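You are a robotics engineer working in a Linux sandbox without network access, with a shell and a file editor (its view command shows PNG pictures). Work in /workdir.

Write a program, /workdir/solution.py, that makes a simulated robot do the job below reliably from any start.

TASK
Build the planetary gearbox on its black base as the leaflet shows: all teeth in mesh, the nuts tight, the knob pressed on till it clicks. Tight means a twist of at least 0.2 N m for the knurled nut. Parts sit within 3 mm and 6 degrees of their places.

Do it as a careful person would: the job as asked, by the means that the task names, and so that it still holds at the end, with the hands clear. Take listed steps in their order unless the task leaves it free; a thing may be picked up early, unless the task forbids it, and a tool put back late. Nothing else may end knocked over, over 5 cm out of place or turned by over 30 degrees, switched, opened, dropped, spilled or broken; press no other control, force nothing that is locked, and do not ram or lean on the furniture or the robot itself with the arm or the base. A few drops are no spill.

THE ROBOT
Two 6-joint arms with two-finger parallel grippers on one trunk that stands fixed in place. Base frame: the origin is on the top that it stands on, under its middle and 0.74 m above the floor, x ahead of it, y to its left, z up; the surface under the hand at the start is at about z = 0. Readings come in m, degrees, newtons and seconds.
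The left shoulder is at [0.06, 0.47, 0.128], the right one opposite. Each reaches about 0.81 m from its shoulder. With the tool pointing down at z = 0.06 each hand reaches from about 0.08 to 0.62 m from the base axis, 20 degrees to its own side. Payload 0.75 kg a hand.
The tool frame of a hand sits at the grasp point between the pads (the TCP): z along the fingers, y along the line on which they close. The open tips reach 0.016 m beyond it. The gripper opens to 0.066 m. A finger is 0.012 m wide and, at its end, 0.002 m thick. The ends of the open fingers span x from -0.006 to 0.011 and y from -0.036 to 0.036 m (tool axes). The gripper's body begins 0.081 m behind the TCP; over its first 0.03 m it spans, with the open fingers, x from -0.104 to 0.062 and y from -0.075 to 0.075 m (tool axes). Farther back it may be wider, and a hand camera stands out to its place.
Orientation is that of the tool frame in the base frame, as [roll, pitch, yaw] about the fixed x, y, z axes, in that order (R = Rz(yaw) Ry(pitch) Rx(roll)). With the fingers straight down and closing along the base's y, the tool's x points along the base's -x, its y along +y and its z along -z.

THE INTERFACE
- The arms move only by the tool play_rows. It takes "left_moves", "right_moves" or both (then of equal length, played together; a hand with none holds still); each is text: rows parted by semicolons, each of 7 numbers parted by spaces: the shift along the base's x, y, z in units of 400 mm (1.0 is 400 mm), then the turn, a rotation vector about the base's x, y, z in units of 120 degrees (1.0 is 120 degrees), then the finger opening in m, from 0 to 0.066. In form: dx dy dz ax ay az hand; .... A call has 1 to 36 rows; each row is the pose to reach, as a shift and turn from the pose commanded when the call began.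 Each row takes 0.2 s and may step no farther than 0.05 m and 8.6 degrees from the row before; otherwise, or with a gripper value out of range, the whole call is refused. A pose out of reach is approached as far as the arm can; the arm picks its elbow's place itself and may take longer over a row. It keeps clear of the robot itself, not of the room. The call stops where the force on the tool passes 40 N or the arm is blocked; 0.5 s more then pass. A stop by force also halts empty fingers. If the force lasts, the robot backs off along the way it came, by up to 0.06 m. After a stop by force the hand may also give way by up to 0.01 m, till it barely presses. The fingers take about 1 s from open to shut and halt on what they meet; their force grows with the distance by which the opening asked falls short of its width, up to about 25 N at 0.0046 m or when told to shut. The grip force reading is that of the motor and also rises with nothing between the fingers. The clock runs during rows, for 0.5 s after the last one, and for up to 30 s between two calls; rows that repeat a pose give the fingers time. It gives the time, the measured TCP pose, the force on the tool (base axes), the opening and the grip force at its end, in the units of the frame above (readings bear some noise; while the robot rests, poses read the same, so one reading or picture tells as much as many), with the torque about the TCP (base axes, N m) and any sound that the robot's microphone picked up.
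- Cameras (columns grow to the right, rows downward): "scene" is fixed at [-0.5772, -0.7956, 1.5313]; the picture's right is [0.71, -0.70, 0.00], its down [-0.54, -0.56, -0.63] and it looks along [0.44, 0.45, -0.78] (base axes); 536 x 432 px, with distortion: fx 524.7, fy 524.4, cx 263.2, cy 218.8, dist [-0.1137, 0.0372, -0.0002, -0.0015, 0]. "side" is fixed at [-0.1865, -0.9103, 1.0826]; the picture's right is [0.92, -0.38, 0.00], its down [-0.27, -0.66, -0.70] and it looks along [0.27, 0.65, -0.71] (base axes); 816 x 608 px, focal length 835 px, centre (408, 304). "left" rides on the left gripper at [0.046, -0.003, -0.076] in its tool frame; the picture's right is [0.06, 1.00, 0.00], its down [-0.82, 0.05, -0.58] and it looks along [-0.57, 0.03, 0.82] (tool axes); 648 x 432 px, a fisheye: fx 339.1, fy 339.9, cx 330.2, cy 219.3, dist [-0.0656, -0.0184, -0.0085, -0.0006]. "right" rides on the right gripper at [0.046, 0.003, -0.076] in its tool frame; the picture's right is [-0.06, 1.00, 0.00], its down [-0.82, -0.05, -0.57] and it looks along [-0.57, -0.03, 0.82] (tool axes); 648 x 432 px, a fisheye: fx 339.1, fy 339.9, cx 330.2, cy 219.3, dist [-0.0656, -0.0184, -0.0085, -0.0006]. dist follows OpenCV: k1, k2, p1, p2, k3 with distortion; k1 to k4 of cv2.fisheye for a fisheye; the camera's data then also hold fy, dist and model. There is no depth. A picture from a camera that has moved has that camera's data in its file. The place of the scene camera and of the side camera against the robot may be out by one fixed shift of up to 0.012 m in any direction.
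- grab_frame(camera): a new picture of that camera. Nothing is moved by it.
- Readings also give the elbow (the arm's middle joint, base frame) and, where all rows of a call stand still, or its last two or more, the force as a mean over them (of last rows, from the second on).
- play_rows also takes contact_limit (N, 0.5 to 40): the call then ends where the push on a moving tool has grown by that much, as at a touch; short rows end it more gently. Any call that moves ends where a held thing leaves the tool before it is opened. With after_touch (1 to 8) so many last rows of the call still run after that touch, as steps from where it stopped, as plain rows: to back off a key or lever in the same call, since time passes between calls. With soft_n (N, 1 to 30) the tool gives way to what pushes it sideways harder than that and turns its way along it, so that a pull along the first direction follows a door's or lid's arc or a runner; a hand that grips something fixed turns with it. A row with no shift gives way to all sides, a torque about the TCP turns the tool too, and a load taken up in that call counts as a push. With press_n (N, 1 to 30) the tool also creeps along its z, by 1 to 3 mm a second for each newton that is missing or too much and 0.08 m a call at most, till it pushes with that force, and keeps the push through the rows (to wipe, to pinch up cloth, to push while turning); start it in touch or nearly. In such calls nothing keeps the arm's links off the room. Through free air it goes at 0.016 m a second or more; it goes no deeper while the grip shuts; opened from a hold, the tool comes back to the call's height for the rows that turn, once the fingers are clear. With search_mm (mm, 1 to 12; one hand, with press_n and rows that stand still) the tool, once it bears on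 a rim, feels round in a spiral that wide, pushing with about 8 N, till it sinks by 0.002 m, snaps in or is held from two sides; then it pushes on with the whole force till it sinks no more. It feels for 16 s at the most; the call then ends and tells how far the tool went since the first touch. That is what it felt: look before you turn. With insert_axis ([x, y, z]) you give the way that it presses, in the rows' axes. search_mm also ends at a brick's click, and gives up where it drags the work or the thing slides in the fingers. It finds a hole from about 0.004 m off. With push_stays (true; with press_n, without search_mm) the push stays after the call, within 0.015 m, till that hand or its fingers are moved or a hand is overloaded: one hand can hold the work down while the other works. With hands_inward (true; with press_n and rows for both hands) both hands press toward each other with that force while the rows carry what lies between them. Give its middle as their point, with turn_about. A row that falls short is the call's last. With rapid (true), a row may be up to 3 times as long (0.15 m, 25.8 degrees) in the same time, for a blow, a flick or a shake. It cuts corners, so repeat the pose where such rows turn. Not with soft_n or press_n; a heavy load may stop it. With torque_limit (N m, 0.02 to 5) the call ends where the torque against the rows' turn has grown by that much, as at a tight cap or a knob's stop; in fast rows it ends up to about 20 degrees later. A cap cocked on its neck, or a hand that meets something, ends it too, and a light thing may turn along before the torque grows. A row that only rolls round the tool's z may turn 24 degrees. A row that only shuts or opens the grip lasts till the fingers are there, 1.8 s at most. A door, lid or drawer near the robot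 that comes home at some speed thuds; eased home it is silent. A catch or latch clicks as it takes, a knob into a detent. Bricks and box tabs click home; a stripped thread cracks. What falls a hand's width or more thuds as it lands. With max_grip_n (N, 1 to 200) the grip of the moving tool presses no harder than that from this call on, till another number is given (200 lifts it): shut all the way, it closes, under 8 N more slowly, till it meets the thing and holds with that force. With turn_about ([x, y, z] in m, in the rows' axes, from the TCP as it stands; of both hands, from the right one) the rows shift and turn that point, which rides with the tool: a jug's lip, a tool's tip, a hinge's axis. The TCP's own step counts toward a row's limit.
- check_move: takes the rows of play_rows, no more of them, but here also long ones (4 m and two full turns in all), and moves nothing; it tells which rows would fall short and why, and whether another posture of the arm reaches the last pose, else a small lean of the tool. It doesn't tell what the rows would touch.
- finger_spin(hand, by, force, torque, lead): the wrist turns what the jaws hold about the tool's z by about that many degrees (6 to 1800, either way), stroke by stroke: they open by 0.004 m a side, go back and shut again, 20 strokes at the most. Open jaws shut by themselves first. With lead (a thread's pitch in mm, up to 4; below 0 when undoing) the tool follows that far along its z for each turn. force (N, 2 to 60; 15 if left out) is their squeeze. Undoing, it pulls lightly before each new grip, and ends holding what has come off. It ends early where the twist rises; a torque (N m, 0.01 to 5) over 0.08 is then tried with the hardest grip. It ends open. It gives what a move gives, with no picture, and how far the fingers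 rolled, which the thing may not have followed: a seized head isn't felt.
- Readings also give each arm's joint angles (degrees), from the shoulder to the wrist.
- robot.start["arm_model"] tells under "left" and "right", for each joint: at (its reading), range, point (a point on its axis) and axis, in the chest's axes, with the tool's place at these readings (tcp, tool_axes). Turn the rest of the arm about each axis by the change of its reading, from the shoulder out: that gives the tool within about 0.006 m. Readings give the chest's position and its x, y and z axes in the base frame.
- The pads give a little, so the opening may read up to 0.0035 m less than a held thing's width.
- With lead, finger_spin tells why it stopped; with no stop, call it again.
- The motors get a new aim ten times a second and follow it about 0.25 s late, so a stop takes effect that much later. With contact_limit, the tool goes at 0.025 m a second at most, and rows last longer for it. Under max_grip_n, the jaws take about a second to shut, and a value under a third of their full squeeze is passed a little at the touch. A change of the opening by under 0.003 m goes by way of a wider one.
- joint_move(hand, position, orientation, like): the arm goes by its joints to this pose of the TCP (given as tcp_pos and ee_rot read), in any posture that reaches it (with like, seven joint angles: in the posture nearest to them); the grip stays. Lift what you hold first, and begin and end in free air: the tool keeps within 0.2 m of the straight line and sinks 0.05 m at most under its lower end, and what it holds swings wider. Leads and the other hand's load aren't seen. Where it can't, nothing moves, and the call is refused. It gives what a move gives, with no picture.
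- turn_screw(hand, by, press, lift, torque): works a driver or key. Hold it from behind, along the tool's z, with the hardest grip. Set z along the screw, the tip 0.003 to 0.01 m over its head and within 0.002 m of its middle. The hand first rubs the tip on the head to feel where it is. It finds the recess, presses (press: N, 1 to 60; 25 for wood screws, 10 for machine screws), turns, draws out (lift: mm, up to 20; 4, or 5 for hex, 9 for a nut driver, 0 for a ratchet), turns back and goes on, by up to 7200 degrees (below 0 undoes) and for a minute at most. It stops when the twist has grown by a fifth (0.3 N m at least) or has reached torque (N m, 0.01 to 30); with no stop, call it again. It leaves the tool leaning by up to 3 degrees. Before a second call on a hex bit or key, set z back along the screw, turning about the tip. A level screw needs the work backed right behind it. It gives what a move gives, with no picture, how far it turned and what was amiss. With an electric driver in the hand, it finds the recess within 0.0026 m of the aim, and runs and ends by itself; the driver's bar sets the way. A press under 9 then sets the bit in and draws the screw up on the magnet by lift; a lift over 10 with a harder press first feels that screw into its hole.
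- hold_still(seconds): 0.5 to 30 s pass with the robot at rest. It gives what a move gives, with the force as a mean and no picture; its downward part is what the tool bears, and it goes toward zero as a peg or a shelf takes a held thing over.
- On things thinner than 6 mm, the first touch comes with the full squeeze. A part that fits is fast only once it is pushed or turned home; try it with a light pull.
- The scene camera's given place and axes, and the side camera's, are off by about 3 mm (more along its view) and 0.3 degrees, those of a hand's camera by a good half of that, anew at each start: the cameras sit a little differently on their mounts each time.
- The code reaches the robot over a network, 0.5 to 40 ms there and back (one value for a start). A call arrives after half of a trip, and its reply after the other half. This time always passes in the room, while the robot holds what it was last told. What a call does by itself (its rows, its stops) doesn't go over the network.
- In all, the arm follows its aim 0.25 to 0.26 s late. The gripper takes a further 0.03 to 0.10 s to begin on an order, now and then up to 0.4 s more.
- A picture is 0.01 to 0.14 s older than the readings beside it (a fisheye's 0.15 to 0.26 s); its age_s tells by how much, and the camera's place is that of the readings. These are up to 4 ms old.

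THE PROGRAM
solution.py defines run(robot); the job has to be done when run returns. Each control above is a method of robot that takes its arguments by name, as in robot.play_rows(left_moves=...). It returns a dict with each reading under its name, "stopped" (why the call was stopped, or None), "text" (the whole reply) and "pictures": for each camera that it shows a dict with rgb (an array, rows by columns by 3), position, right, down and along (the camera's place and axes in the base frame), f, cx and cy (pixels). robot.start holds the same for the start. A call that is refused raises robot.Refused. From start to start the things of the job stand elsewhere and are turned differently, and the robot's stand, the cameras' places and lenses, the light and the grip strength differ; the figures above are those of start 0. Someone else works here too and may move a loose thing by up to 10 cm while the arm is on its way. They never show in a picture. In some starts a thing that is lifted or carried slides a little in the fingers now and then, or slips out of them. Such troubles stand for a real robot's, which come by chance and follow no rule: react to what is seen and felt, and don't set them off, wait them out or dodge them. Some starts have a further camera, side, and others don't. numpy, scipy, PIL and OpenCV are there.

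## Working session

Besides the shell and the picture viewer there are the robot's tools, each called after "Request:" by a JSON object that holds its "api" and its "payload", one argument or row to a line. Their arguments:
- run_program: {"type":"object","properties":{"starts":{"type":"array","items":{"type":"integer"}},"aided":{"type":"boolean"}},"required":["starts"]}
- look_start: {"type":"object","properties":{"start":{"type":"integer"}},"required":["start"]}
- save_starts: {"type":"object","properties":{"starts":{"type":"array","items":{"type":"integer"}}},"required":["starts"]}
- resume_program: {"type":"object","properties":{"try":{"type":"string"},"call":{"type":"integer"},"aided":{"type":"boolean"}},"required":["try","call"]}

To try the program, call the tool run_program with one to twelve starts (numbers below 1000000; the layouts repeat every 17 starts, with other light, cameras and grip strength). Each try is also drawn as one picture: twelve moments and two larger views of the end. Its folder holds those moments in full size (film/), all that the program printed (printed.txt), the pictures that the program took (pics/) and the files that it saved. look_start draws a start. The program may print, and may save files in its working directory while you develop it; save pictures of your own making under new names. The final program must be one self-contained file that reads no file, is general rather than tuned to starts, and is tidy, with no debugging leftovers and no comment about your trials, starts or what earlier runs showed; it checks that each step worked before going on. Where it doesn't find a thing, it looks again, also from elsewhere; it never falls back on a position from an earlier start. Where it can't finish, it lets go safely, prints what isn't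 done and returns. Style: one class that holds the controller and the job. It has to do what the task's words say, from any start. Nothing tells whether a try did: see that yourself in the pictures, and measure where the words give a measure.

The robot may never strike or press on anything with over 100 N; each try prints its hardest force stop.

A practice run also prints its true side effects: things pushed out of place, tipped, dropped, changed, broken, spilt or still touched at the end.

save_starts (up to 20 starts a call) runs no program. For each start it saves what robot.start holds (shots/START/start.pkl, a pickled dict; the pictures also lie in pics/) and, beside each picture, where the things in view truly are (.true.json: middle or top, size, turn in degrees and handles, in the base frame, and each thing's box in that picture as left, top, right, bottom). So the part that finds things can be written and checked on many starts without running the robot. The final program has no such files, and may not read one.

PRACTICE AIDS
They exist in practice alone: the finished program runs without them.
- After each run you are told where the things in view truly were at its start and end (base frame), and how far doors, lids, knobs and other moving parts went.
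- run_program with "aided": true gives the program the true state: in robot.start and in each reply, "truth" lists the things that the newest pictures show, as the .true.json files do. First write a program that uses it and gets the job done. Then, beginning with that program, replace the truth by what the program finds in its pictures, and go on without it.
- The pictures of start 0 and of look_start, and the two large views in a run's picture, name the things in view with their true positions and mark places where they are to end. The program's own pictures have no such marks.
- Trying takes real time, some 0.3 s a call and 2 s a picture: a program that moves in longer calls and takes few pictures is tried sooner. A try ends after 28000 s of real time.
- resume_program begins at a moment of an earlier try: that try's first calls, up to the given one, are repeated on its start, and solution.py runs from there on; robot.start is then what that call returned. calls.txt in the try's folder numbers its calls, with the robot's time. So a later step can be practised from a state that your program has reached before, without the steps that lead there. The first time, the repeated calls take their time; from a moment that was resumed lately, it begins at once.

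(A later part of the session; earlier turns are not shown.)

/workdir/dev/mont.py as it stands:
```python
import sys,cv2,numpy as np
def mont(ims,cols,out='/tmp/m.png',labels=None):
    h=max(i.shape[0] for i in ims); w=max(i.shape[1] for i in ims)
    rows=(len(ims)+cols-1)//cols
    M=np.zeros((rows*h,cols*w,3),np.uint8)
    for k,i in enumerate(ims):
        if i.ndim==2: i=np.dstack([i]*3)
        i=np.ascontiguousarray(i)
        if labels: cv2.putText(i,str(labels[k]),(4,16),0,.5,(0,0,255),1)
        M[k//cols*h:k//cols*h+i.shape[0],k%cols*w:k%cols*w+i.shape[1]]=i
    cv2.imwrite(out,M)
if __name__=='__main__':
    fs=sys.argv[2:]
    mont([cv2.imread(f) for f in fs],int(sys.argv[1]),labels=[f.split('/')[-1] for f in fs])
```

```bash
cd /workdir && cat src/6_class.py
```

```text
# ---------------------------------------------------------------- the robot and its job

# Places to look from, as heading toward the other arm, radius from the shoulder, height, lean.
BASE_OUTLOOKS = [(70, 0.33, 0.27, 0), (52, 0.36, 0.27, 0), (35, 0.28, 0.28, 10), (88, 0.25, 0.27, 10)]
TABLE_OUTLOOKS = [(105, 0.2, 0.26, 5), (90, 0.17, 0.24, -20), (45, 0.2, 0.24, -20),
                  (0, 0.2, 0.24, -20), (0, 0.25, 0.28, 10), (30, 0.28, 0.28, 10)]
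PARKED = (0, 0.22, 0.25, 0)

# How far a fit may stray from what is expected: mm along and degrees about the part's axes.
STACK_SPREAD = (3, 3, 3, 0.5, 0.5, 0.5)
SEATED_SPREAD = (1, 1, 0.3, 0.1, 0.1, 5)
LOOSE_SPREAD = (20, 20, 0.3, 0.1, 0.1, 10)
HELD_SPREAD = (1, 1, 0.5, 1, 1, 5)

STUD_TOP = 98.5 * MM


class GearboxBuilder:
    """Moves the arms, keeps track of the parts and does the leaflet's steps in order."""

    def __init__(self, robot):
        self.robot = robot
        self.reading = robot.start
        self.arms = [Bag(name=name, shoulder=shoulder, error=np.zeros(6), slack=np.zeros(6),
                         push=np.zeros(6), opening=OPEN, held=None)
                     for name, shoulder in SHOULDERS.items()]
        self.base = None
        self.room = Bag(heights=np.full(GRID_X.shape, -1, "f4"))
        self.loose = []  # parts on the table, with poses in the robot's frame
        self.built = []  # parts in the gearbox, with poses in the frame of its base

    # ------------------------------------------------------------ moving

    def read_pose(self, arm):
        turn = Rotation.from_euler("xyz", self.reading[f"{arm.name}_ee_rot"], degrees=True)
        return pose(turn.as_matrix(), self.reading[f"{arm.name}_tcp_pos"])

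    def joints(self, arm):
        return backward(SHOULDERS[arm.name], self.read_pose(arm)) + arm.error

    def tool(self, arm):
        return forward(arm.shoulder, self.joints(arm))

    def gap(self, arm):
        return self.reading[f"{arm.name}_opening"]

    def play(self, arm, changes, **options):
        """Plays one row for each change of the joints' aim, and notes what friction took of it.

        slack is how far each aim leads its joint within the friction, push how far beyond it.
        """
        before = self.joints(arm)
        aim = before - arm.error + arm.slack
        start = forward(arm.shoulder, aim)
        scale = np.r_[[0.4] * 3, rad([120] * 3)]
        rows = [np.r_[twist(start, forward(arm.shoulder, aim + change)) / scale, arm.opening]
                for change in changes]
        text = ";".join(" ".join(f"{value:.6f}" for value in row) for row in rows)
        self.reading = self.robot.play_rows(**{f"{arm.name}_moves": text}, **options)
        lead = arm.slack + changes[-1] - (self.joints(arm) - before)
        arm.slack = np.clip(lead, -STICTION, STICTION)
        arm.push = arm.push + lead - arm.slack
        if self.reading["stopped"]:
            arm.slack, arm.push = np.zeros(6), np.zeros(6)
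        return not self.reading["stopped"]

    def follow(self, arm, route, speed=1.0):
        """Moves through joint waypoints, easing in and out, with each aim set past the friction."""
        route = np.vstack([self.joints(arm), route])
        fine = np.vstack([np.linspace(a, b, 7)[:-1] for a, b in zip(route, route[1:])] + [route[-1]])
        heading = np.clip((route[-1] - route[max(0, len(route) - 3)]) / rad(0.06), -1, 1)
        fine += np.linspace(0, 1, len(fine))[:, None] * abs(heading) * (
            np.sign(heading) * STICTION - arm.slack)
        poses = [forward(arm.shoulder, q) for q in fine]
        steps = np.array([twist(a, b) for a, b in zip(poses, poses[1:])])
        way = np.r_[0, np.cumsum(np.maximum(norm(steps[:, :3], axis=1) / 0.042,
                                            norm(steps[:, 3:], axis=1) / rad(7.4)) + 1e-9)]
        pace = np.r_[0.5, np.ones(int(way[-1] / speed + 0.2)), 0.6, 0.25]
        marks = np.cumsum(pace) / pace.sum() * way[-1]
        path = np.array([np.interp(marks, way, column) for column in fine.T]).T
        last = route[0]
        for piece in np.array_split(path, 1 + len(path) // 24):
            if not self.play(arm, piece - last):
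                return False
            last = piece[-1]
        return True

    def glide(self, arm, goal, speed=0.5):
        """Moves the tool along a straight line."""
        here = self.tool(arm)
        move = twist(here, goal)
        count = 1 + int(norm(move[:3]) / 0.01)
        route = [backward(arm.shoulder, pose(rot_exp(t * move[3:]) @ here[:3, :3],
                                             here[:3, 3] + t * move[:3]))
                 for t in np.arange(1, count + 1) / count]
        return self.follow(arm, np.clip(route, JOINT_LOW - rad(6), JOINT_HIGH + rad(3)), speed)

    def settle(self, arm, goal, across, height, point=TIP, tries=8):
        """Corrects until a point of the tool is within so many mm of where the goal puts it."""
        for _ in range(tries):
            miss = twist(self.tool(arm) @ pose(position=point), goal @ pose(position=point))
            if (norm(miss[:2]) < across * MM and abs(miss[2]) < height * MM
                    and norm(miss[3:]) < rad(0.4 + 0.4 * across)):
                return True
            self.glide(arm, goal, 0.3)
        return False

    def fingers(self, arm, opening):
        rows = 2 + int(abs(min(opening, OPEN) - self.gap(arm)) / 0.016)
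        arm.opening = min(opening, OPEN)
        self.play(arm, np.zeros((rows, 6)))

    def bodies(self, but=None):
        """Everything known on the table, as (kind, pose in the robot's frame)."""
        if self.base is None:
            return []
        return ([("base", self.base)]
                + [(part.kind, self.base @ part.pose) for part in self.built if part is not but]
                + [(part.kind, part.pose) for part in self.loose if part is not but])

    def swing(self, arm, goal):
        """Takes the tool to a pose in free air by the roomiest of a few routes."""
        maps = obstacle_maps(self.room.heights, self.bodies())
        points = hand_points(self.gap(arm))
        if arm.held:
            points = np.vstack([points, carry(arm.held.pose, SHAPES[arm.held.kind].point[::3])])
        start, end = self.joints(arm), backward(arm.shoulder, goal)

        def lifted(q, height):
            return backward(arm.shoulder, raised(forward(arm.shoulder, q), height))

        def drawn_in(q, radius):
            place = np.r_[arm.shoulder[:2] + radius * unit(q[0]), 0.19]
            return np.r_[backward(arm.shoulder, tool_pose(place, q[0]))[:5], q[5]]

        def cost(route):
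            path = np.vstack([np.linspace(a, b, 3 + int(deg(abs(b - a).max()) / 3))[1:]
                              for a, b in zip([start] + route, route)])[:-1]
            costs = [crowding(maps, carry(forward(arm.shoulder, q), points)) for q in path]
            return max(costs) + 3 * np.mean(costs) + 1000 * (min(map(joint_margin, path)) < -0.1)

        routes = [[end]] + [[via(start, size), via(end, size), end] for via, size in
                            ((lifted, 0.03), (lifted, 0.07), (drawn_in, 0.36), (drawn_in, 0.22))]
        if cost(routes[0]) > 3:
            routes.sort(key=cost)
        return self.follow(arm, routes[0])

    def go_to_outlook(self, arm, outlook):
        heading, radius, height, lean = outlook
        heading = -np.sign(arm.shoulder[1]) * rad(heading)
        place = np.r_[arm.shoulder[:2] + radius * unit(heading), height]
        if norm(self.tool(arm)[:3, 3] - place) > 0.03:
            self.swing(arm, tool_pose(place, heading, rad(lean)))

    def make_way_for(self, arm):
        for other in self.arms:
            if other is not arm:
                self.go_to_outlook(other, PARKED)

    # ------------------------------------------------------------ seeing

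    def snap(self, arm):
        self.reading = self.robot.hold_still(seconds=0.5)
        picture = self.robot.grab_frame(camera=arm.name)["pictures"][arm.name]
        return Bag(arm=arm, picture=picture, joints=self.joints(arm) - arm.error,
                   opening=self.gap(arm))

    def view_of(self, shot):
        arm = shot.arm
        return make_view(shot.picture, forward(arm.shoulder, shot.joints + arm.error), arm.mount,
                         shot.opening)

    def look(self, arm):
        return self.view_of(self.snap(arm))

    def get_bearings(self):
        """Finds the cameras' mounts, the base, the arms' errors, the room and the parts."""
        for arm in self.arms:
            picture = self.robot.grab_frame(camera=arm.name)["pictures"][arm.name]
            told = inverse(self.read_pose(arm)) @ camera_pose(picture)
            fitted = fit_mount(picture, told, OPEN)
            arm.mount = fitted.pose if fitted.quality > 0.5 else told
        shots, sightings = [], []
        for arm in self.arms:
            self.make_way_for(arm)
            seen = []
            for outlook in BASE_OUTLOOKS:
                self.go_to_outlook(arm, outlook)
                shots.append(self.snap(arm))
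                view = self.view_of(shots[-1])
                found = find_base(view)
                if found.quality > 0.42:
                    seen.append((arm.name, shots[-1].joints, inverse(view.tool) @ found.pose))
                if len(seen) == 2:
                    break
            if not seen:
                raise RuntimeError(f"the {arm.name} camera does not find the base")
            sightings += seen
            for outlook in TABLE_OUTLOOKS:
                self.go_to_outlook(arm, outlook)
                shots.append(self.snap(arm))
        self.base, errors = fit_arm_errors(sightings)
        for arm in self.arms:
            arm.error, arm.shoulder = errors[arm.name][:6], arm.shoulder + errors[arm.name][6:]
        views = [self.view_of(shot) for shot in shots]
        top = table_map(views)
        self.room = measure_room(top, self.base)
        self.loose = spot_parts(views, top, self.room)

    def note_parts(self, view):
        """Updates the loose parts from one view."""
        found = spot_parts([view], table_map([view]), self.room)
        self.loose = found + [old for old in self.loose
                              if not any(overlap(old, new) for new in found)]

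    def hunt(self, kind):
        """The loose parts of a kind; where none is known, the table is searched again."""
        for arm, outlook in product(self.arms, BASE_OUTLOOKS + TABLE_OUTLOOKS):
            if any(part.kind == kind for part in self.loose):
                break
            self.make_way_for(arm)
            self.go_to_outlook(arm, outlook)
            self.note_parts(self.look(arm))
        return [part for part in self.loose if part.kind == kind]

    def sight_loose(self, view, part, reach):
        """Measures a part on the table afresh; False where it is no longer there."""
        others = [body for body in self.bodies(part) if norm(body[1] - part.pose, axis=0)[3] < 0.17]
        found = search(view, alone(part.kind), [part.pose @ upright(yaw=yaw) for yaw in
                       rad([0, -6, 6] if LOOKS[part.kind].period else [0])], reach, LOOSE_SPREAD,
                       others)
        if found.quality > 0.3:
            part.pose = upright(*found.pose[:3, 3], yaw_of(found.pose))
        return found.quality > 0.3

    def sight_held(self, arm, view):
        """Measures how the part sits in the fingers; False where it is not there."""
        held = arm.held
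        if abs(self.gap(arm) - GRIPS[held.kind].width * MM) > 6 * MM:
            return False
        found = search(view, alone(held.kind), [view.tool @ held.pose], 14, HELD_SPREAD)
        held.pose = inverse(view.tool) @ found.pose
        return found.quality > 0.25

    def sight_stack(self, arm, view):
        """The base's pose as this view shows it."""
        fixed = alone("base") + [(part.kind, part.pose) for part in self.built
                                 if part.kind in ("bush", "ring", "cover")]
        others = [(part.kind, self.base @ part.pose) for part in self.built
                  if part.kind not in ("bush", "ring", "cover")]
        if arm.held:
            others.append((arm.held.kind, view.tool @ arm.held.pose))
        found = search(view, fixed, [self.base], 14, STACK_SPREAD, others)
        return found.pose if found.quality > 0.25 else self.base

    # ------------------------------------------------------------ planning

    def stance_cost(self, arm, tool, rise, points, maps, tip_weight=1.0):
        """The cost of working at a tool pose and of rising straight up from it."""
        cost = max(posture_cost(backward(arm.shoulder, raised(tool, z))) for z in (0, rise))
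        if cost > BLOCKED:
            return cost
        tips, points = points[:, 2] > -0.01, carry(tool, points)
        return cost + crowding(maps, points[~tips]) + tip_weight * crowding(maps, points[tips])

    def plan(self, parts, seats, rest):
        """The easiest way to bring one of the parts, all of one kind, to one of the seats."""
        kind = parts[0].kind
        spec = GRIPS[kind]
        wide, narrow = (hand_points((spec.width + room) * MM) for room in (spec.room, 5))
        seat_maps = obstacle_maps(self.room.heights, self.bodies())
        options = []
        for arm, angle, side, lean in product(self.arms, spec.angles,
                                              (1, -1) if LOOKS[kind].period == 120 else (1,),
                                              (0, 8, -8, 16, -16, 24, -24, 32)):
            grip = grip_pose(kind, rad(angle), side, rad(lean))
            costs = [self.stance_cost(arm, raised(self.base @ seat @ grip, rest),
                                      self.headroom() - seat[2, 3], narrow, seat_maps, 0.1)
                     for seat in seats]
            options.append(Bag(arm=arm, grip=grip, seat=seats[np.argmin(costs)],
                               cost=min(costs) + 0.3 * abs(lean)))
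        options.sort(key=lambda option: option.cost)
        best = Bag(cost=np.inf)
        for part in parts:
            maps = obstacle_maps(self.room.heights, self.bodies(part))
            for option, start in product(options, alike(kind, part.pose)):
                if option.cost > best.cost:
                    break
                cost = option.cost + self.stance_cost(option.arm, start @ option.grip, 0.06, wide,
                                                      maps)
                if cost < best.cost:
                    best = Bag(**{**vars(option), "cost": cost}, part=part, start=start)
        return best

    def headroom(self):
        """The height at which a part's foot passes over the gearbox."""
        return 0.014 + max([STUD_TOP] + [part.pose[2, 3] + SHAPES[part.kind].height
                                         for part in self.built])

    # ------------------------------------------------------------ handling

    def pick(self, arm, part, grip):
        """Takes a part from the table; False where it was gone or did not stay in the fingers."""
        spec = GRIPS[part.kind]
        self.make_way_for(arm)
        arm.opening = min(OPEN, (spec.width + spec.room) * MM)
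        self.swing(arm, raised(part.pose @ grip, 0.075))
        for height, reach in (0.04, 40), (0, 12):
            self.settle(arm, raised(part.pose @ grip, height), 2.5, 6 if height else 2.5)
            if not self.sight_loose(self.look(arm), part, reach):
                self.loose = [other for other in self.loose if other is not part]
                self.glide(arm, raised(part.pose @ grip, 0.14))
                self.note_parts(self.look(arm))
                return False
        self.settle(arm, part.pose @ grip, 0.8, 0.8)
        arm.held = Bag(kind=part.kind, pose=inverse(self.tool(arm)) @ part.pose)
        self.loose = [other for other in self.loose if other is not part]
        self.fingers(arm, max(0, spec.width - 10) * MM)
        self.glide(arm, raised(self.tool(arm), 0.06))
        return self.sight_held(arm, self.look(arm))

    def ease(self, arm):
        """Takes back what the aim has been pushed beyond the hand's place."""
        self.play(arm, np.linspace(0, 1, 4)[1:, None] * -arm.push)

    def wiggle(self, arm, point, across, turn):
        """Circles a point of the tool and rocks the tool about the upright through it."""
        tool = self.tool(arm)
        into_joints = np.linalg.inv(jacobian(arm.shoulder, self.joints(arm)))
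        changes = []
        for k, size in enumerate(np.sin(np.linspace(0, pi, 15)[1:]) ** 0.5):
            spin = np.array([0, 0, size * rad(turn) * np.sin(0.8 * k)])
            shift = np.r_[size * across * MM * unit(1.15 * k), 0]
            changes.append(into_joints @ np.r_[shift - np.cross(spin, tool[:3, :3] @ point), spin])
        self.play(arm, np.array(changes))

    def lower(self, arm, goal, entry, rest):
        """Lowers the held part toward the tool pose goal; gives the height that is left.

        The part meets its seat entry above the goal, and is to stop rest above it.
        """
        point = arm.held.pose[:3, 3]

        def left():
            return carry(self.tool(arm), point)[2] - carry(goal, point)[2]

        arm.push, stalls = np.zeros(6), 0
        while left() > rest + 0.7 * MM and stalls < 4:
            height = left()
            if height < entry - 4 * MM:
                drift = carry(self.tool(arm), point) - carry(goal, point)
                goal = upright(*(0.3 * drift[:2])) @ goal
            step = min(height - rest, (2.5 if stalls or height > entry - 6 * MM else 6) * MM)
            self.glide(arm, raised(goal, height - step), 0.15)
            if height - left() > 0.4 * step:
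                stalls = 0
                continue
            stalls += 1
            if stalls > 1:
                self.wiggle(arm, point, stalls, 0.7 * stalls)
                if height - left() > 2 * MM:
                    stalls = 0
        return left()

    def insert(self, arm, seat, entry, rest):
        """Brings the held part over its seat and lowers it in; False where it would not go."""
        held = arm.held
        self.swing(arm, raised(self.base @ seat @ inverse(held.pose), self.headroom() - seat[2, 3]))
        for attempt in range(6):
            view = self.look(arm)
            if not self.sight_held(arm, view):
                return False
            goal = self.sight_stack(arm, view) @ seat @ inverse(held.pose)
            point = held.pose[:3, 3]
            if attempt:
                self.settle(arm, raised(goal, entry + 2 * MM), 0.4, 1.2, point, 12)
                if self.lower(arm, goal, entry, rest) < max(rest + MM, entry - 7 * MM):
                    self.ease(arm)
                    return True
                self.ease(arm)
            self.settle(arm, raised(goal, entry + 7 * MM), 1.2, 2, point)
        return False

    def release(self, arm):
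        self.fingers(arm, self.gap(arm) + 7 * MM)
        arm.held = None
        self.glide(arm, raised(self.tool(arm), 0.02), 0.3)
        tool = self.tool(arm)
        self.glide(arm, raised(tool, self.headroom() + 0.005 - carry(tool, TIP)[2]))

    def inspect(self, arm, kind, seat):
        """Measures the part just put in; gives its pose in the frame of the base."""
        self.fingers(arm, OPEN)
        view = self.look(arm)
        base = self.sight_stack(arm, view)
        others = [("base", base)] + [(part.kind, base @ part.pose) for part in self.built]
        fits = [search(view, alone(kind), [base @ raised(seat, z) @ upright(yaw=yaw) for yaw in
                                           rad([0, -5, 5] if LOOKS[kind].period else [0])],
                       3, SEATED_SPREAD, others, 1) for z in (0, 0.003, 0.007)]
        return inverse(base) @ max(fits, key=lambda fit: fit.quality).pose

    def fit_part(self, kind, seats, rim, rest=0.0):
        """Puts a part of a kind into one of the seats, whose rim is at the given height."""
        seats = [seat for place in seats for seat in alike(kind, place)]
        for _ in range(4):
            parts = self.hunt(kind)
            if not parts:
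                raise RuntimeError(f"no {kind} is to be found")
            way = self.plan(parts, seats, rest)
            way.part.pose = way.start
            if not self.pick(way.arm, way.part, way.grip):
                if way.arm.held:
                    raise RuntimeError("lost")
                continue
            if not self.insert(way.arm, way.seat, rim - way.seat[2, 3], rest):
                raise RuntimeError("no insert")
            if kind == "nut":
                self.screw(way.arm, way.seat)
            if kind == "knob":
                self.press(way.arm, way.seat)
            self.release(way.arm)
            found = self.inspect(way.arm, kind, way.seat)
            self.built.append(Bag(kind=kind, pose=upright(*way.seat[:3, 3], yaw_of(found))))
            return self.built[-1]
        raise RuntimeError(f"the {kind} would not go in")

    # ------------------------------------------------------------ the leaflet

    def build_stage(self, carrier, floor):
        """Adds a ring at the floor's height and three planets; gives the seat of their sun."""
        ring = self.fit_part("ring", [upright(z=floor)], STUD_TOP, 1 * MM)
        level = carrier.pose[2, 3] + SHAPES[carrier.kind].height - 15 * MM
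        gap = yaw_of(ring.pose) + rad(5)
        for _ in range(3):
            turn = yaw_of(carrier.pose)
            seats = [upright(*pin, level, 3 * gap - 2 * turn)
                     for pin in PINS @ rot_z(turn)[:2, :2].T * MM]
            seats = [seat for seat in seats if all(norm(seat[:3, 3] - part.pose[:3, 3]) > 0.012
                                                   for part in self.built)]
            self.fit_part("planet", seats, floor + 24 * MM, 7 * MM)
        return upright(z=level, yaw=4 * yaw_of(carrier.pose) - 3 * gap + rad(15))

    def build(self):
        self.get_bearings()
        self.fit_part("bush", [upright(z=14 * MM)], 28 * MM, 5.5 * MM)
        carrier = self.fit_part("output carrier", [upright(z=15.5 * MM) @ turn for turn in
                                                   turns_of("output carrier", 10)], 30 * MM, 2 * MM)
        seat = self.build_stage(carrier, 28 * MM)
        carrier = self.fit_part("middle carrier", [seat @ turn for turn in
                                                   turns_of("middle carrier", 30)],
                                seat[2, 3] + 16 * MM, 1 * MM)
        seat = self.build_stage(carrier, 52 * MM)
        self.fit_part("sun", [seat], seat[2, 3] + 16 * MM, 1 * MM)
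        self.fit_part("cover", [upright(z=76 * MM)], seat[2, 3] + 51 * MM, 1 * MM)


def run(robot):
    GearboxBuilder(robot).build()
```

```bash
cd /workdir && cat dev/hooks.py dev/lib.py dev/show.py; ls runs/011_start0/v | head; ls runs/011_start0/pics | head -5; ls runs/011_start0/pics | wc -l; du -sh runs; df -h . | tail -1
```

```text
# ---- dev hooks
import time as _time, traceback as _tb, pickle as _pk, os as _os
cv2.setNumThreads(1)
np.set_printoptions(suppress=True, linewidth=200, precision=1)
_LOG = open('dev.txt', 'w', buffering=1); _os.makedirs('v', exist_ok=True)
_CUR = Bag(n=0, fits=[], depth=0, view=None)
def _log(*a): print('  ' * _CUR.depth, *a, file=_LOG)
def _p(T): return f'{T[:3,3]*1e3}r{deg(rot_log(T[:3,:3]))}'
def _tw(a, b): t = twist(a, b); return f'{t[:3]*1e3}r{deg(t[3:])}'
_search0 = search
def search(view, bodies, guesses, *a, **k):
    f = _search0(view, bodies, guesses, *a, **k)
    if view is _CUR.view and len(_CUR.fits) < 10:
        g = min(guesses, key=lambda g: norm(twist(g, f.pose) * [50, 50, 50, 1, 1, 1]))
        _CUR.fits.append((bodies[0][0], f.pose, f.quality)); _log(f'fit#{_CUR.n}', bodies[0][0], '%.2f %.0f' % (f.quality, f.support), _tw(g, f.pose))
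        _pk.dump(_CUR.fits, open(f'v/{_CUR.n:03d}f.pkl', 'wb'))
    return f
class Dev(GearboxBuilder):
    calls = 0; moves = []
    def play(s, arm, changes, **o):
        q = s.joints(arm); sl = arm.slack.copy(); r = super().play(arm, changes, **o); s.calls += 1
        s.moves.append((arm.name, s.reading['t'], q, sl, changes[-1], len(changes), s.joints(arm), s.ctx))
        if s.reading['stopped'] or 'out of reach' in s.reading['text']: _log('!!STOP', s.reading['stopped'], s.extra())
        elif s.extra(): _log('!!', s.extra())
        if s.ctx in ('lower',): _log('.', len(changes), s.tool(arm)[:3, 3] * 1e3, 'push', (jacobian(arm.shoulder, q) @ arm.push)[:3] * 1e3, 'F', s.reading[arm.name + '_force'])
        return r
    ctx = ''
    def extra(s): return [l for l in s.reading['text'].split('\n') if not l.startswith(('t:', 'left_', 'right_', 'chest', 'left joints', 'right joints'))]
    def look(s, arm):
        shot = s.snap(arm); v = s.view_of(shot); _CUR.n += 1; _CUR.fits = []; _CUR.view = v
        pic = {**shot.picture, 'rgb': cv2.imencode('.png', shot.picture['rgb'])[1]}
        _pk.dump(dict(picture=pic, tool=v.tool, mount=arm.mount, opening=shot.opening, hand=arm.name, base=s.base, built=s.built, loose=s.loose, held=arm.held, truth=s.reading.get('truth')), open(f'v/{_CUR.n:03d}.pkl', 'wb'))
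        return v
def _wrap(name, after=lambda s, r, *a, **k: r, quiet=False):
    f = getattr(Dev, name, None)
    if f is None: return
    def g(s, *a, **k):
        if not quiet: _log(f'{name} t={s.reading["t"]:.0f}', *[x if isinstance(x, str) else getattr(x, 'name', getattr(x, 'kind', '')) for x in a if isinstance(x, (str, Bag))])
        _CUR.depth += 1; c = s.calls; old = s.ctx; s.ctx = name
        try: r = f(s, *a, **k)
        finally: _CUR.depth -= 1; s.ctx = old
        x = after(s, r, *a, **k)
        if x is not None: _log(f'={name}[{s.calls-c}]', x)
        return r
    setattr(Dev, name, g)
_wrap('get_bearings', lambda s, r: (_p(s.base), [str(deg(a.error)) for a in s.arms], sorted(p.kind[:2] for p in s.loose), _pk.dump((s.base, s.room, s.loose, s.arms), open('scene.pkl', 'wb'))))
_wrap('plan', lambda s, r, *a, **k: r and f'{r.arm.name} cost {r.cost:.0f} from {r.start[:2,3]*1e3} lean {180-deg(tilt_of(r.grip)):.0f} q {deg(backward(r.arm.shoulder, r.start@r.grip)).round()} -> {deg(backward(r.arm.shoulder, s.base@r.seat@r.grip)).round()}', True)
_wrap('settle', lambda s, r, arm, goal, ac, h, point=TIP, *a, **k: f'{r} ({ac},{h}) ' + _tw(goal @ pose(position=point), s.tool(arm) @ pose(position=point)) if ac < 1 or not r else None, True)
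_wrap('lower', lambda s, r, arm, goal, entry, *a, **k: f'left {r*1e3:.1f} of {entry*1e3:.1f} off ' + _tw(goal, s.tool(arm)))
_wrap('inspect', lambda s, r, arm, kind, seat, *a: None if r is None else _tw(seat, r))
_wrap('fingers', lambda s, r, arm, o: f'{o*1e3:.1f} -> {s.gap(arm)*1e3:.1f}' if o < s.gap(arm) - .002 else None, True)
for _n in 'pick', 'insert': _wrap(_n)
for _n in 'fit_part', 'note_parts': _wrap(_n, lambda *a, **k: None)
def run(robot):
    d = Dev(robot); t0 = _time.time()
    try: d.build()
    except Exception: _log(_tb.format_exc()); print(_tb.format_exc()[-300:])
    finally:
        _pk.dump(d.moves, open('moves.pkl', 'wb')); print('built', len(d.built), 'real %.0f cpu %.0f' % (_time.time() - t0, _time.process_time()))
import glob,pickle,json,time,sys
sys.path.insert(0,'/workdir/dev')
for f in sorted(glob.glob('/workdir/src/[0-9]_*.py')): exec(compile(open(f).read(),f,'exec'))
from mont import mont
np.set_printoptions(suppress=True,linewidth=200,precision=2)
cv2.setNumThreads(1)
MOUNT={'left':pose(rot_exp([-.4901,-.461,1.4599]),[.0464,-.0028,-.076]),'right':pose(rot_exp([-.469,-.4971,1.5744]),[.0464,.0028,-.076])}
def oldshots(path):
    L=pickle.load(open(glob.glob(f'/workdir/runs/{path}/log.pkl')[0],'rb')); out=[]
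    for n,kw,r,c in L:
        if n=='grab_frame' and 'reading' in r and kw['camera'] in MOUNT:
            h=kw['camera']; p=r['pictures'][h]; out.append(Bag(hand=h,picture=p,tool=camera_pose(p)@inverse(MOUNT[h]),opening=r['reading'][h+'_opening'],tag=r.get('tag')))
    return out
NAMES={'bronze bush':'bush','planet gear':'planet','ring gear':'ring','sun gear':'sun','gearbox cover':'cover','knurled nut':'nut'}
def true_pose(t):
    k=NAMES.get(t['name'],t['name']); yaw=rad(t['yaw']); off={'output carrier':(7.3,0),'middle carrier':(7.3,0),'cover':(0,16.2),'ring':(0,9.1)}.get(k,(0,0))
    T=upright(*t['centre'][:2],t['foot_top_z'][0],yaw)@upright(-off[0]*MM,-off[1]*MM,0,rad(-30) if k in('ring','cover') else 0)
    return k,T
def truth(n):
    out={}
    for f in glob.glob(f'/workdir/shots/{n%17}/pics/*.true.json'):
        for t in json.load(open(f))['things']: out[(t['name'],*t['centre'])]=true_pose(t)
    return list(out.values())
def overlay(view,items,size=None,zoom=1,others=(),flip=True):
    """items: [(kind, world pose)]"""
    uv=[draw_edges(view,edges_in_view(view,alone(k),T,[o for j,o in enumerate(items) if j!=i]+list(others)),T)[0] for i,(k,T) in enumerate(items)]
    if size and len(uv[0]):
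        c=(uv[0].max(0)+uv[0].min(0))/2; zoom=size/(np.ptp(uv[0],axis=0).max()*1.15+16); o=c-size/2/zoom; dim=(size,size)
    else: o=np.zeros(2); dim=(int(648*zoom),int(432*zoom))
    im=cv2.warpAffine(np.clip(view.image[:,:,::-1],0,255).astype('u1'),np.c_[np.eye(2)*zoom,-o*zoom],dim,flags=cv2.INTER_CUBIC)
    for i,u in enumerate(uv):
        for p in (u-o)*zoom: cv2.circle(im,tuple(np.round(p*16).astype(int)),10 if zoom<1.5 else 16,[(255,0,255),(0,255,0),(0,255,255),(255,255,0)][min(i,1+i%3)],-1,cv2.LINE_AA,4)
    return np.ascontiguousarray(im[::-1,::-1]) if flip else im
# show.py run n1,n2.. [zoom|c(rop)] [cols]
exec(open('/workdir/dev/lib.py').read())
def load(run,n):
    d=Bag(**pickle.load(open(glob.glob(f'/workdir/runs/{run}/v/{n:03d}.pkl')[0],'rb'))); d.picture['rgb']=cv2.imdecode(d.picture['rgb'],1)
    d.view=make_view(d.picture,d.tool,d.mount,d.opening); f=glob.glob(f'/workdir/runs/{run}/v/{n:03d}f.pkl'); d.fits=pickle.load(open(f[0],'rb')) if f else []
    return d
if __name__=='__main__':
    ims=[];lab=[]; zoom=float(sys.argv[2]) if len(sys.argv)>2 else .8
    for spec in sys.argv[1].split():
        run,ns=spec.split(':'); run='%03d_start%s'%(int(run.split('/')[0]),run.split('/')[1])
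        for n in ns.split(','):
            d=load(run,abs(int(n))); best={}
            for k,T,q in sorted(d.fits,key=lambda f:f[2]): best[k]=T
            ims.append(overlay(d.view,list(best.items()) if int(n)>0 else [],zoom=zoom)); lab.append(run[9:]+':'+n)
    mont(ims,int(sys.argv[3]) if len(sys.argv)>3 else min(3,len(ims)),labels=lab)
001.pkl
001f.pkl
002.pkl
002f.pkl
003.pkl
003f.pkl
004.pkl
004f.pkl
005.pkl
005f.pkl
000_left.json
000_left.png
000_right.json
000_right.png
000_scene.json
76
760M	runs
/dev/vda        252G  2.3G   79G   3% /
```

```bash
cd /workdir && sed -i "s/'left joints', 'right joints'))\]/'left joints', 'right joints')) and 'stops so far' not in l and l.strip()]/" dev/hooks.py && grep -v "stops so far" runs/011_start5/dev.txt | cut -c1-200 | head -80; ls runs/011_start0/v | tail -2;  ls runs/011_start5/v | tail -2; python dev/show.py "11/0:-5,12,13,14 11/5:4,5" 0.8 3
```

```text
 get_bearings t=0
 =get_bearings[18] ('[349.1 -53.3   0. ]r[ 0.   0.  -0.6]', ['[ 0.   0.1 -0.  -0.9 -1.1  0.2]', '[-0.   0.2  0.  -1.4  0.2  1.5]'], ['bu', 'co', 'kn', 'mi', 'nu', 'nu', 'nu', 'ou', 'pl', 'pl', 'pl', '
 fit_part t=60 bush
   =plan[0] left cost 24 from [271.8 158.1] lean 16 q [-55.   8. 125.  -3.  32.   7.] -> [-58.  45.  57.  -9.  64.  35.]
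   pick t=60 left bush
     fit#1 bush 0.68 451 [ 1.2 -0.3  1.3]r[-0.  -0.  -0.4]
     fit#2 bush 0.64 549 [0.  0.1 0.5]r[0.1 0.1 3. ]
     =settle[2] True (0.8,0.8) [0.8 0.3 0. ]r[-0.  -0.1 -0.1]
     =fingers[1] 30.0 -> 38.8
     fit#3 bush 0.58 414 [0.8 0.4 0. ]r[ 0.  -0.1 -0. ]
   =pick[10] True
   insert t=86 left
     fit#4 bush 0.58 416 [ 0.1  0.  -0.2]r[ 0.8  0.1 -0. ]
     fit#4 base 0.68 680 [1.9 2.1 3.6]r[ 0.1 -0.1  0.1]
     fit#5 bush 0.56 403 [-0.3  0.6  0.9]r[-0.5  1.2  0. ]
     fit#5 base 0.28 337 [ 0.2 -0.7  1.8]r[-0.6  0.   0.4]
     =settle[12] False (0.4,1.2) [0.1 0.8 0.5]r[ 0.3 -0.  -0.1]
     lower t=112 left
       . 3 [349.8 -53.5  57. ] push [-0.9 -0.2 -2.1] F [6.3, -7.7, 11.5]
       . 3 [350.  -53.7  56.9] push [-2.  -0.1 -4.5] F [1.7, 0.0, 8.9]
       . 14 [350.3 -52.9  55.5] push [-2.3 -0.4 -4.4] F [3.2, -4.2, 12.9]
       . 3 [350.3 -52.8  55.5] push [-3.7 -1.1 -7. ] F [-2.7, 6.5, 10.9]
       . 14 [350.5 -52.2  54.5] push [-4.8 -1.  -8.3] F [5.1, -3.5, 12.4]
       . 3 [350.5 -52.1  54.5] push [ -6.3  -2.5 -10.8] F [-8.5, 20.3, 8.3]
       . 14 [350.8 -50.1  50.6] push [ -6.2  -4.4 -11.2] F [-3.4, 12.6, 10.0]
       . 5 [351.2 -52.1  51.4] push [ -7.9  -4.9 -12.9] F [2.0, 3.2, 9.0]
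       . 6 [351.2 -52.5  51.1] push [-10.2  -4.9 -16.3] F [0.8, 7.6, 19.2]
       . 14 [351.4 -52.9  50.7] push [-10.9  -3.8 -17. ] F [3.7, 4.7, 19.7]
       . 4 [351.4 -53.1  50.8] push [-12.2  -3.4 -19.6] F [-7.2, 20.4, 13.7]
       . 14 [350.8 -53.9  51. ] push [-12.6  -3.8 -19.8] F [-1.7, 11.3, 15.7]
       . 3 [351.  -53.8  50.9] push [-12.9  -3.4 -20.9] F [7.3, -1.7, 22.7]
       . 14 [350.8 -53.4  50.8] push [-13.2  -2.8 -22.6] F [-1.2, 9.9, 17.1]
     =lower[14] left 10.0 of 14.0 off [ 1.8  0.2 10. ]r[-0.5 -0.1  0.1]
     =settle[8] False (1.2,2) [-1.2 -0.1 -0.8]r[ 0.1  0.3 -0.1]
     fit#6 bush 0.26 191 [-0.5  2.5 -2.8]r[ 2.3  1.  -0. ]
     fit#6 base 0.32 369 [ 3.3 -0.   2.7]r[ 0.5  0.3 -2.1]
     =settle[4] True (0.4,1.2) [-0.1 -0.2  0.5]r[-0.2  0.2  0.1]
     lower t=159 left
       . 4 [353.3 -55.2  60.1] push [-0.6  0.2 -1.6] F [3.9, -7.3, 3.7]
       . 3 [352.7 -54.7  57.7] push [-1.6  0.6 -4. ] F [0.9, -0.4, 2.7]
       . 3 [350.9 -53.8  56.7] push [-1.3 -0.5 -5.4] F [-3.8, 7.9, 1.3]
       . 4 [351.1 -56.3  54.2] push [-0.7 -0.  -5.7] F [-0.3, -1.7, 3.9]
       . 3 [351.1 -56.9  52.4] push [-0.3  1.2 -7.5] F [1.1, -2.8, 7.1]
       . 3 [351.1 -56.7  52.4] push [-0.4  1.5 -9.3] F [-8.9, 14.7, 3.1]
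       . 3 [351.  -56.7  52.4] push [  0.1   1.9 -11.7] F [-10.3, 14.9, 5.3]
       . 14 [351.  -56.4  52.1] push [ -0.1   2.  -12.4] F [-3.4, 3.6, 8.5]
       . 3 [351.  -56.4  52.2] push [  0.2   2.2 -14.6] F [-11.9, 17.2, 6.3]
       . 14 [351.1 -56.7  52.1] push [  0.2   2.3 -14.4] F [2.8, -5.8, 13.0]
       . 3 [351.  -56.6  52.2] push [  0.5   2.5 -16.5] F [-8.7, 11.7, 5.7]
       . 14 [351.2 -57.3  52.4] push [  0.5   2.6 -17.5] F [-6.7, 9.0, 8.2]
     =lower[12] left 7.9 of 14.0 off [-0.9 -2.2  7.9]r[-0.1 -0.  -0. ]
     fit#7 bush 0.23 171 [-0.  -1.6 -1.1]r[ 0.1 -0.5 -0. ]
   =insert[63] False
 Traceback (most recent call last):
  File "solution.py", line 1276, in run
    try: d.build()
         ~~~~~~~^^
  File "solution.py", line 1205, in build
    self.fit_part("bush", [upright(z=14 * MM)], 28 * MM, 5.5 * MM)
    ~~~~~~~~~~~~~^^^^^^^^^^^^^^^^^^^^^^^^^^^^^^^^^^^^^^^^^^^^^^^^^
  File "solution.py", line 1260, in g
    try: r = f(s, *a, **k)
             ~^^^^^^^^^^^^
  File "solution.py", line 1176, in fit_part
    raise RuntimeError("no insert")
RuntimeError: no insert

015.pkl
015f.pkl
007.pkl
007f.pkl
```

```bash
cd /workdir && python dev/show.py "11/0:14,15 11/5:4,5,6,7" 1 2
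```

```text
(no output)
```

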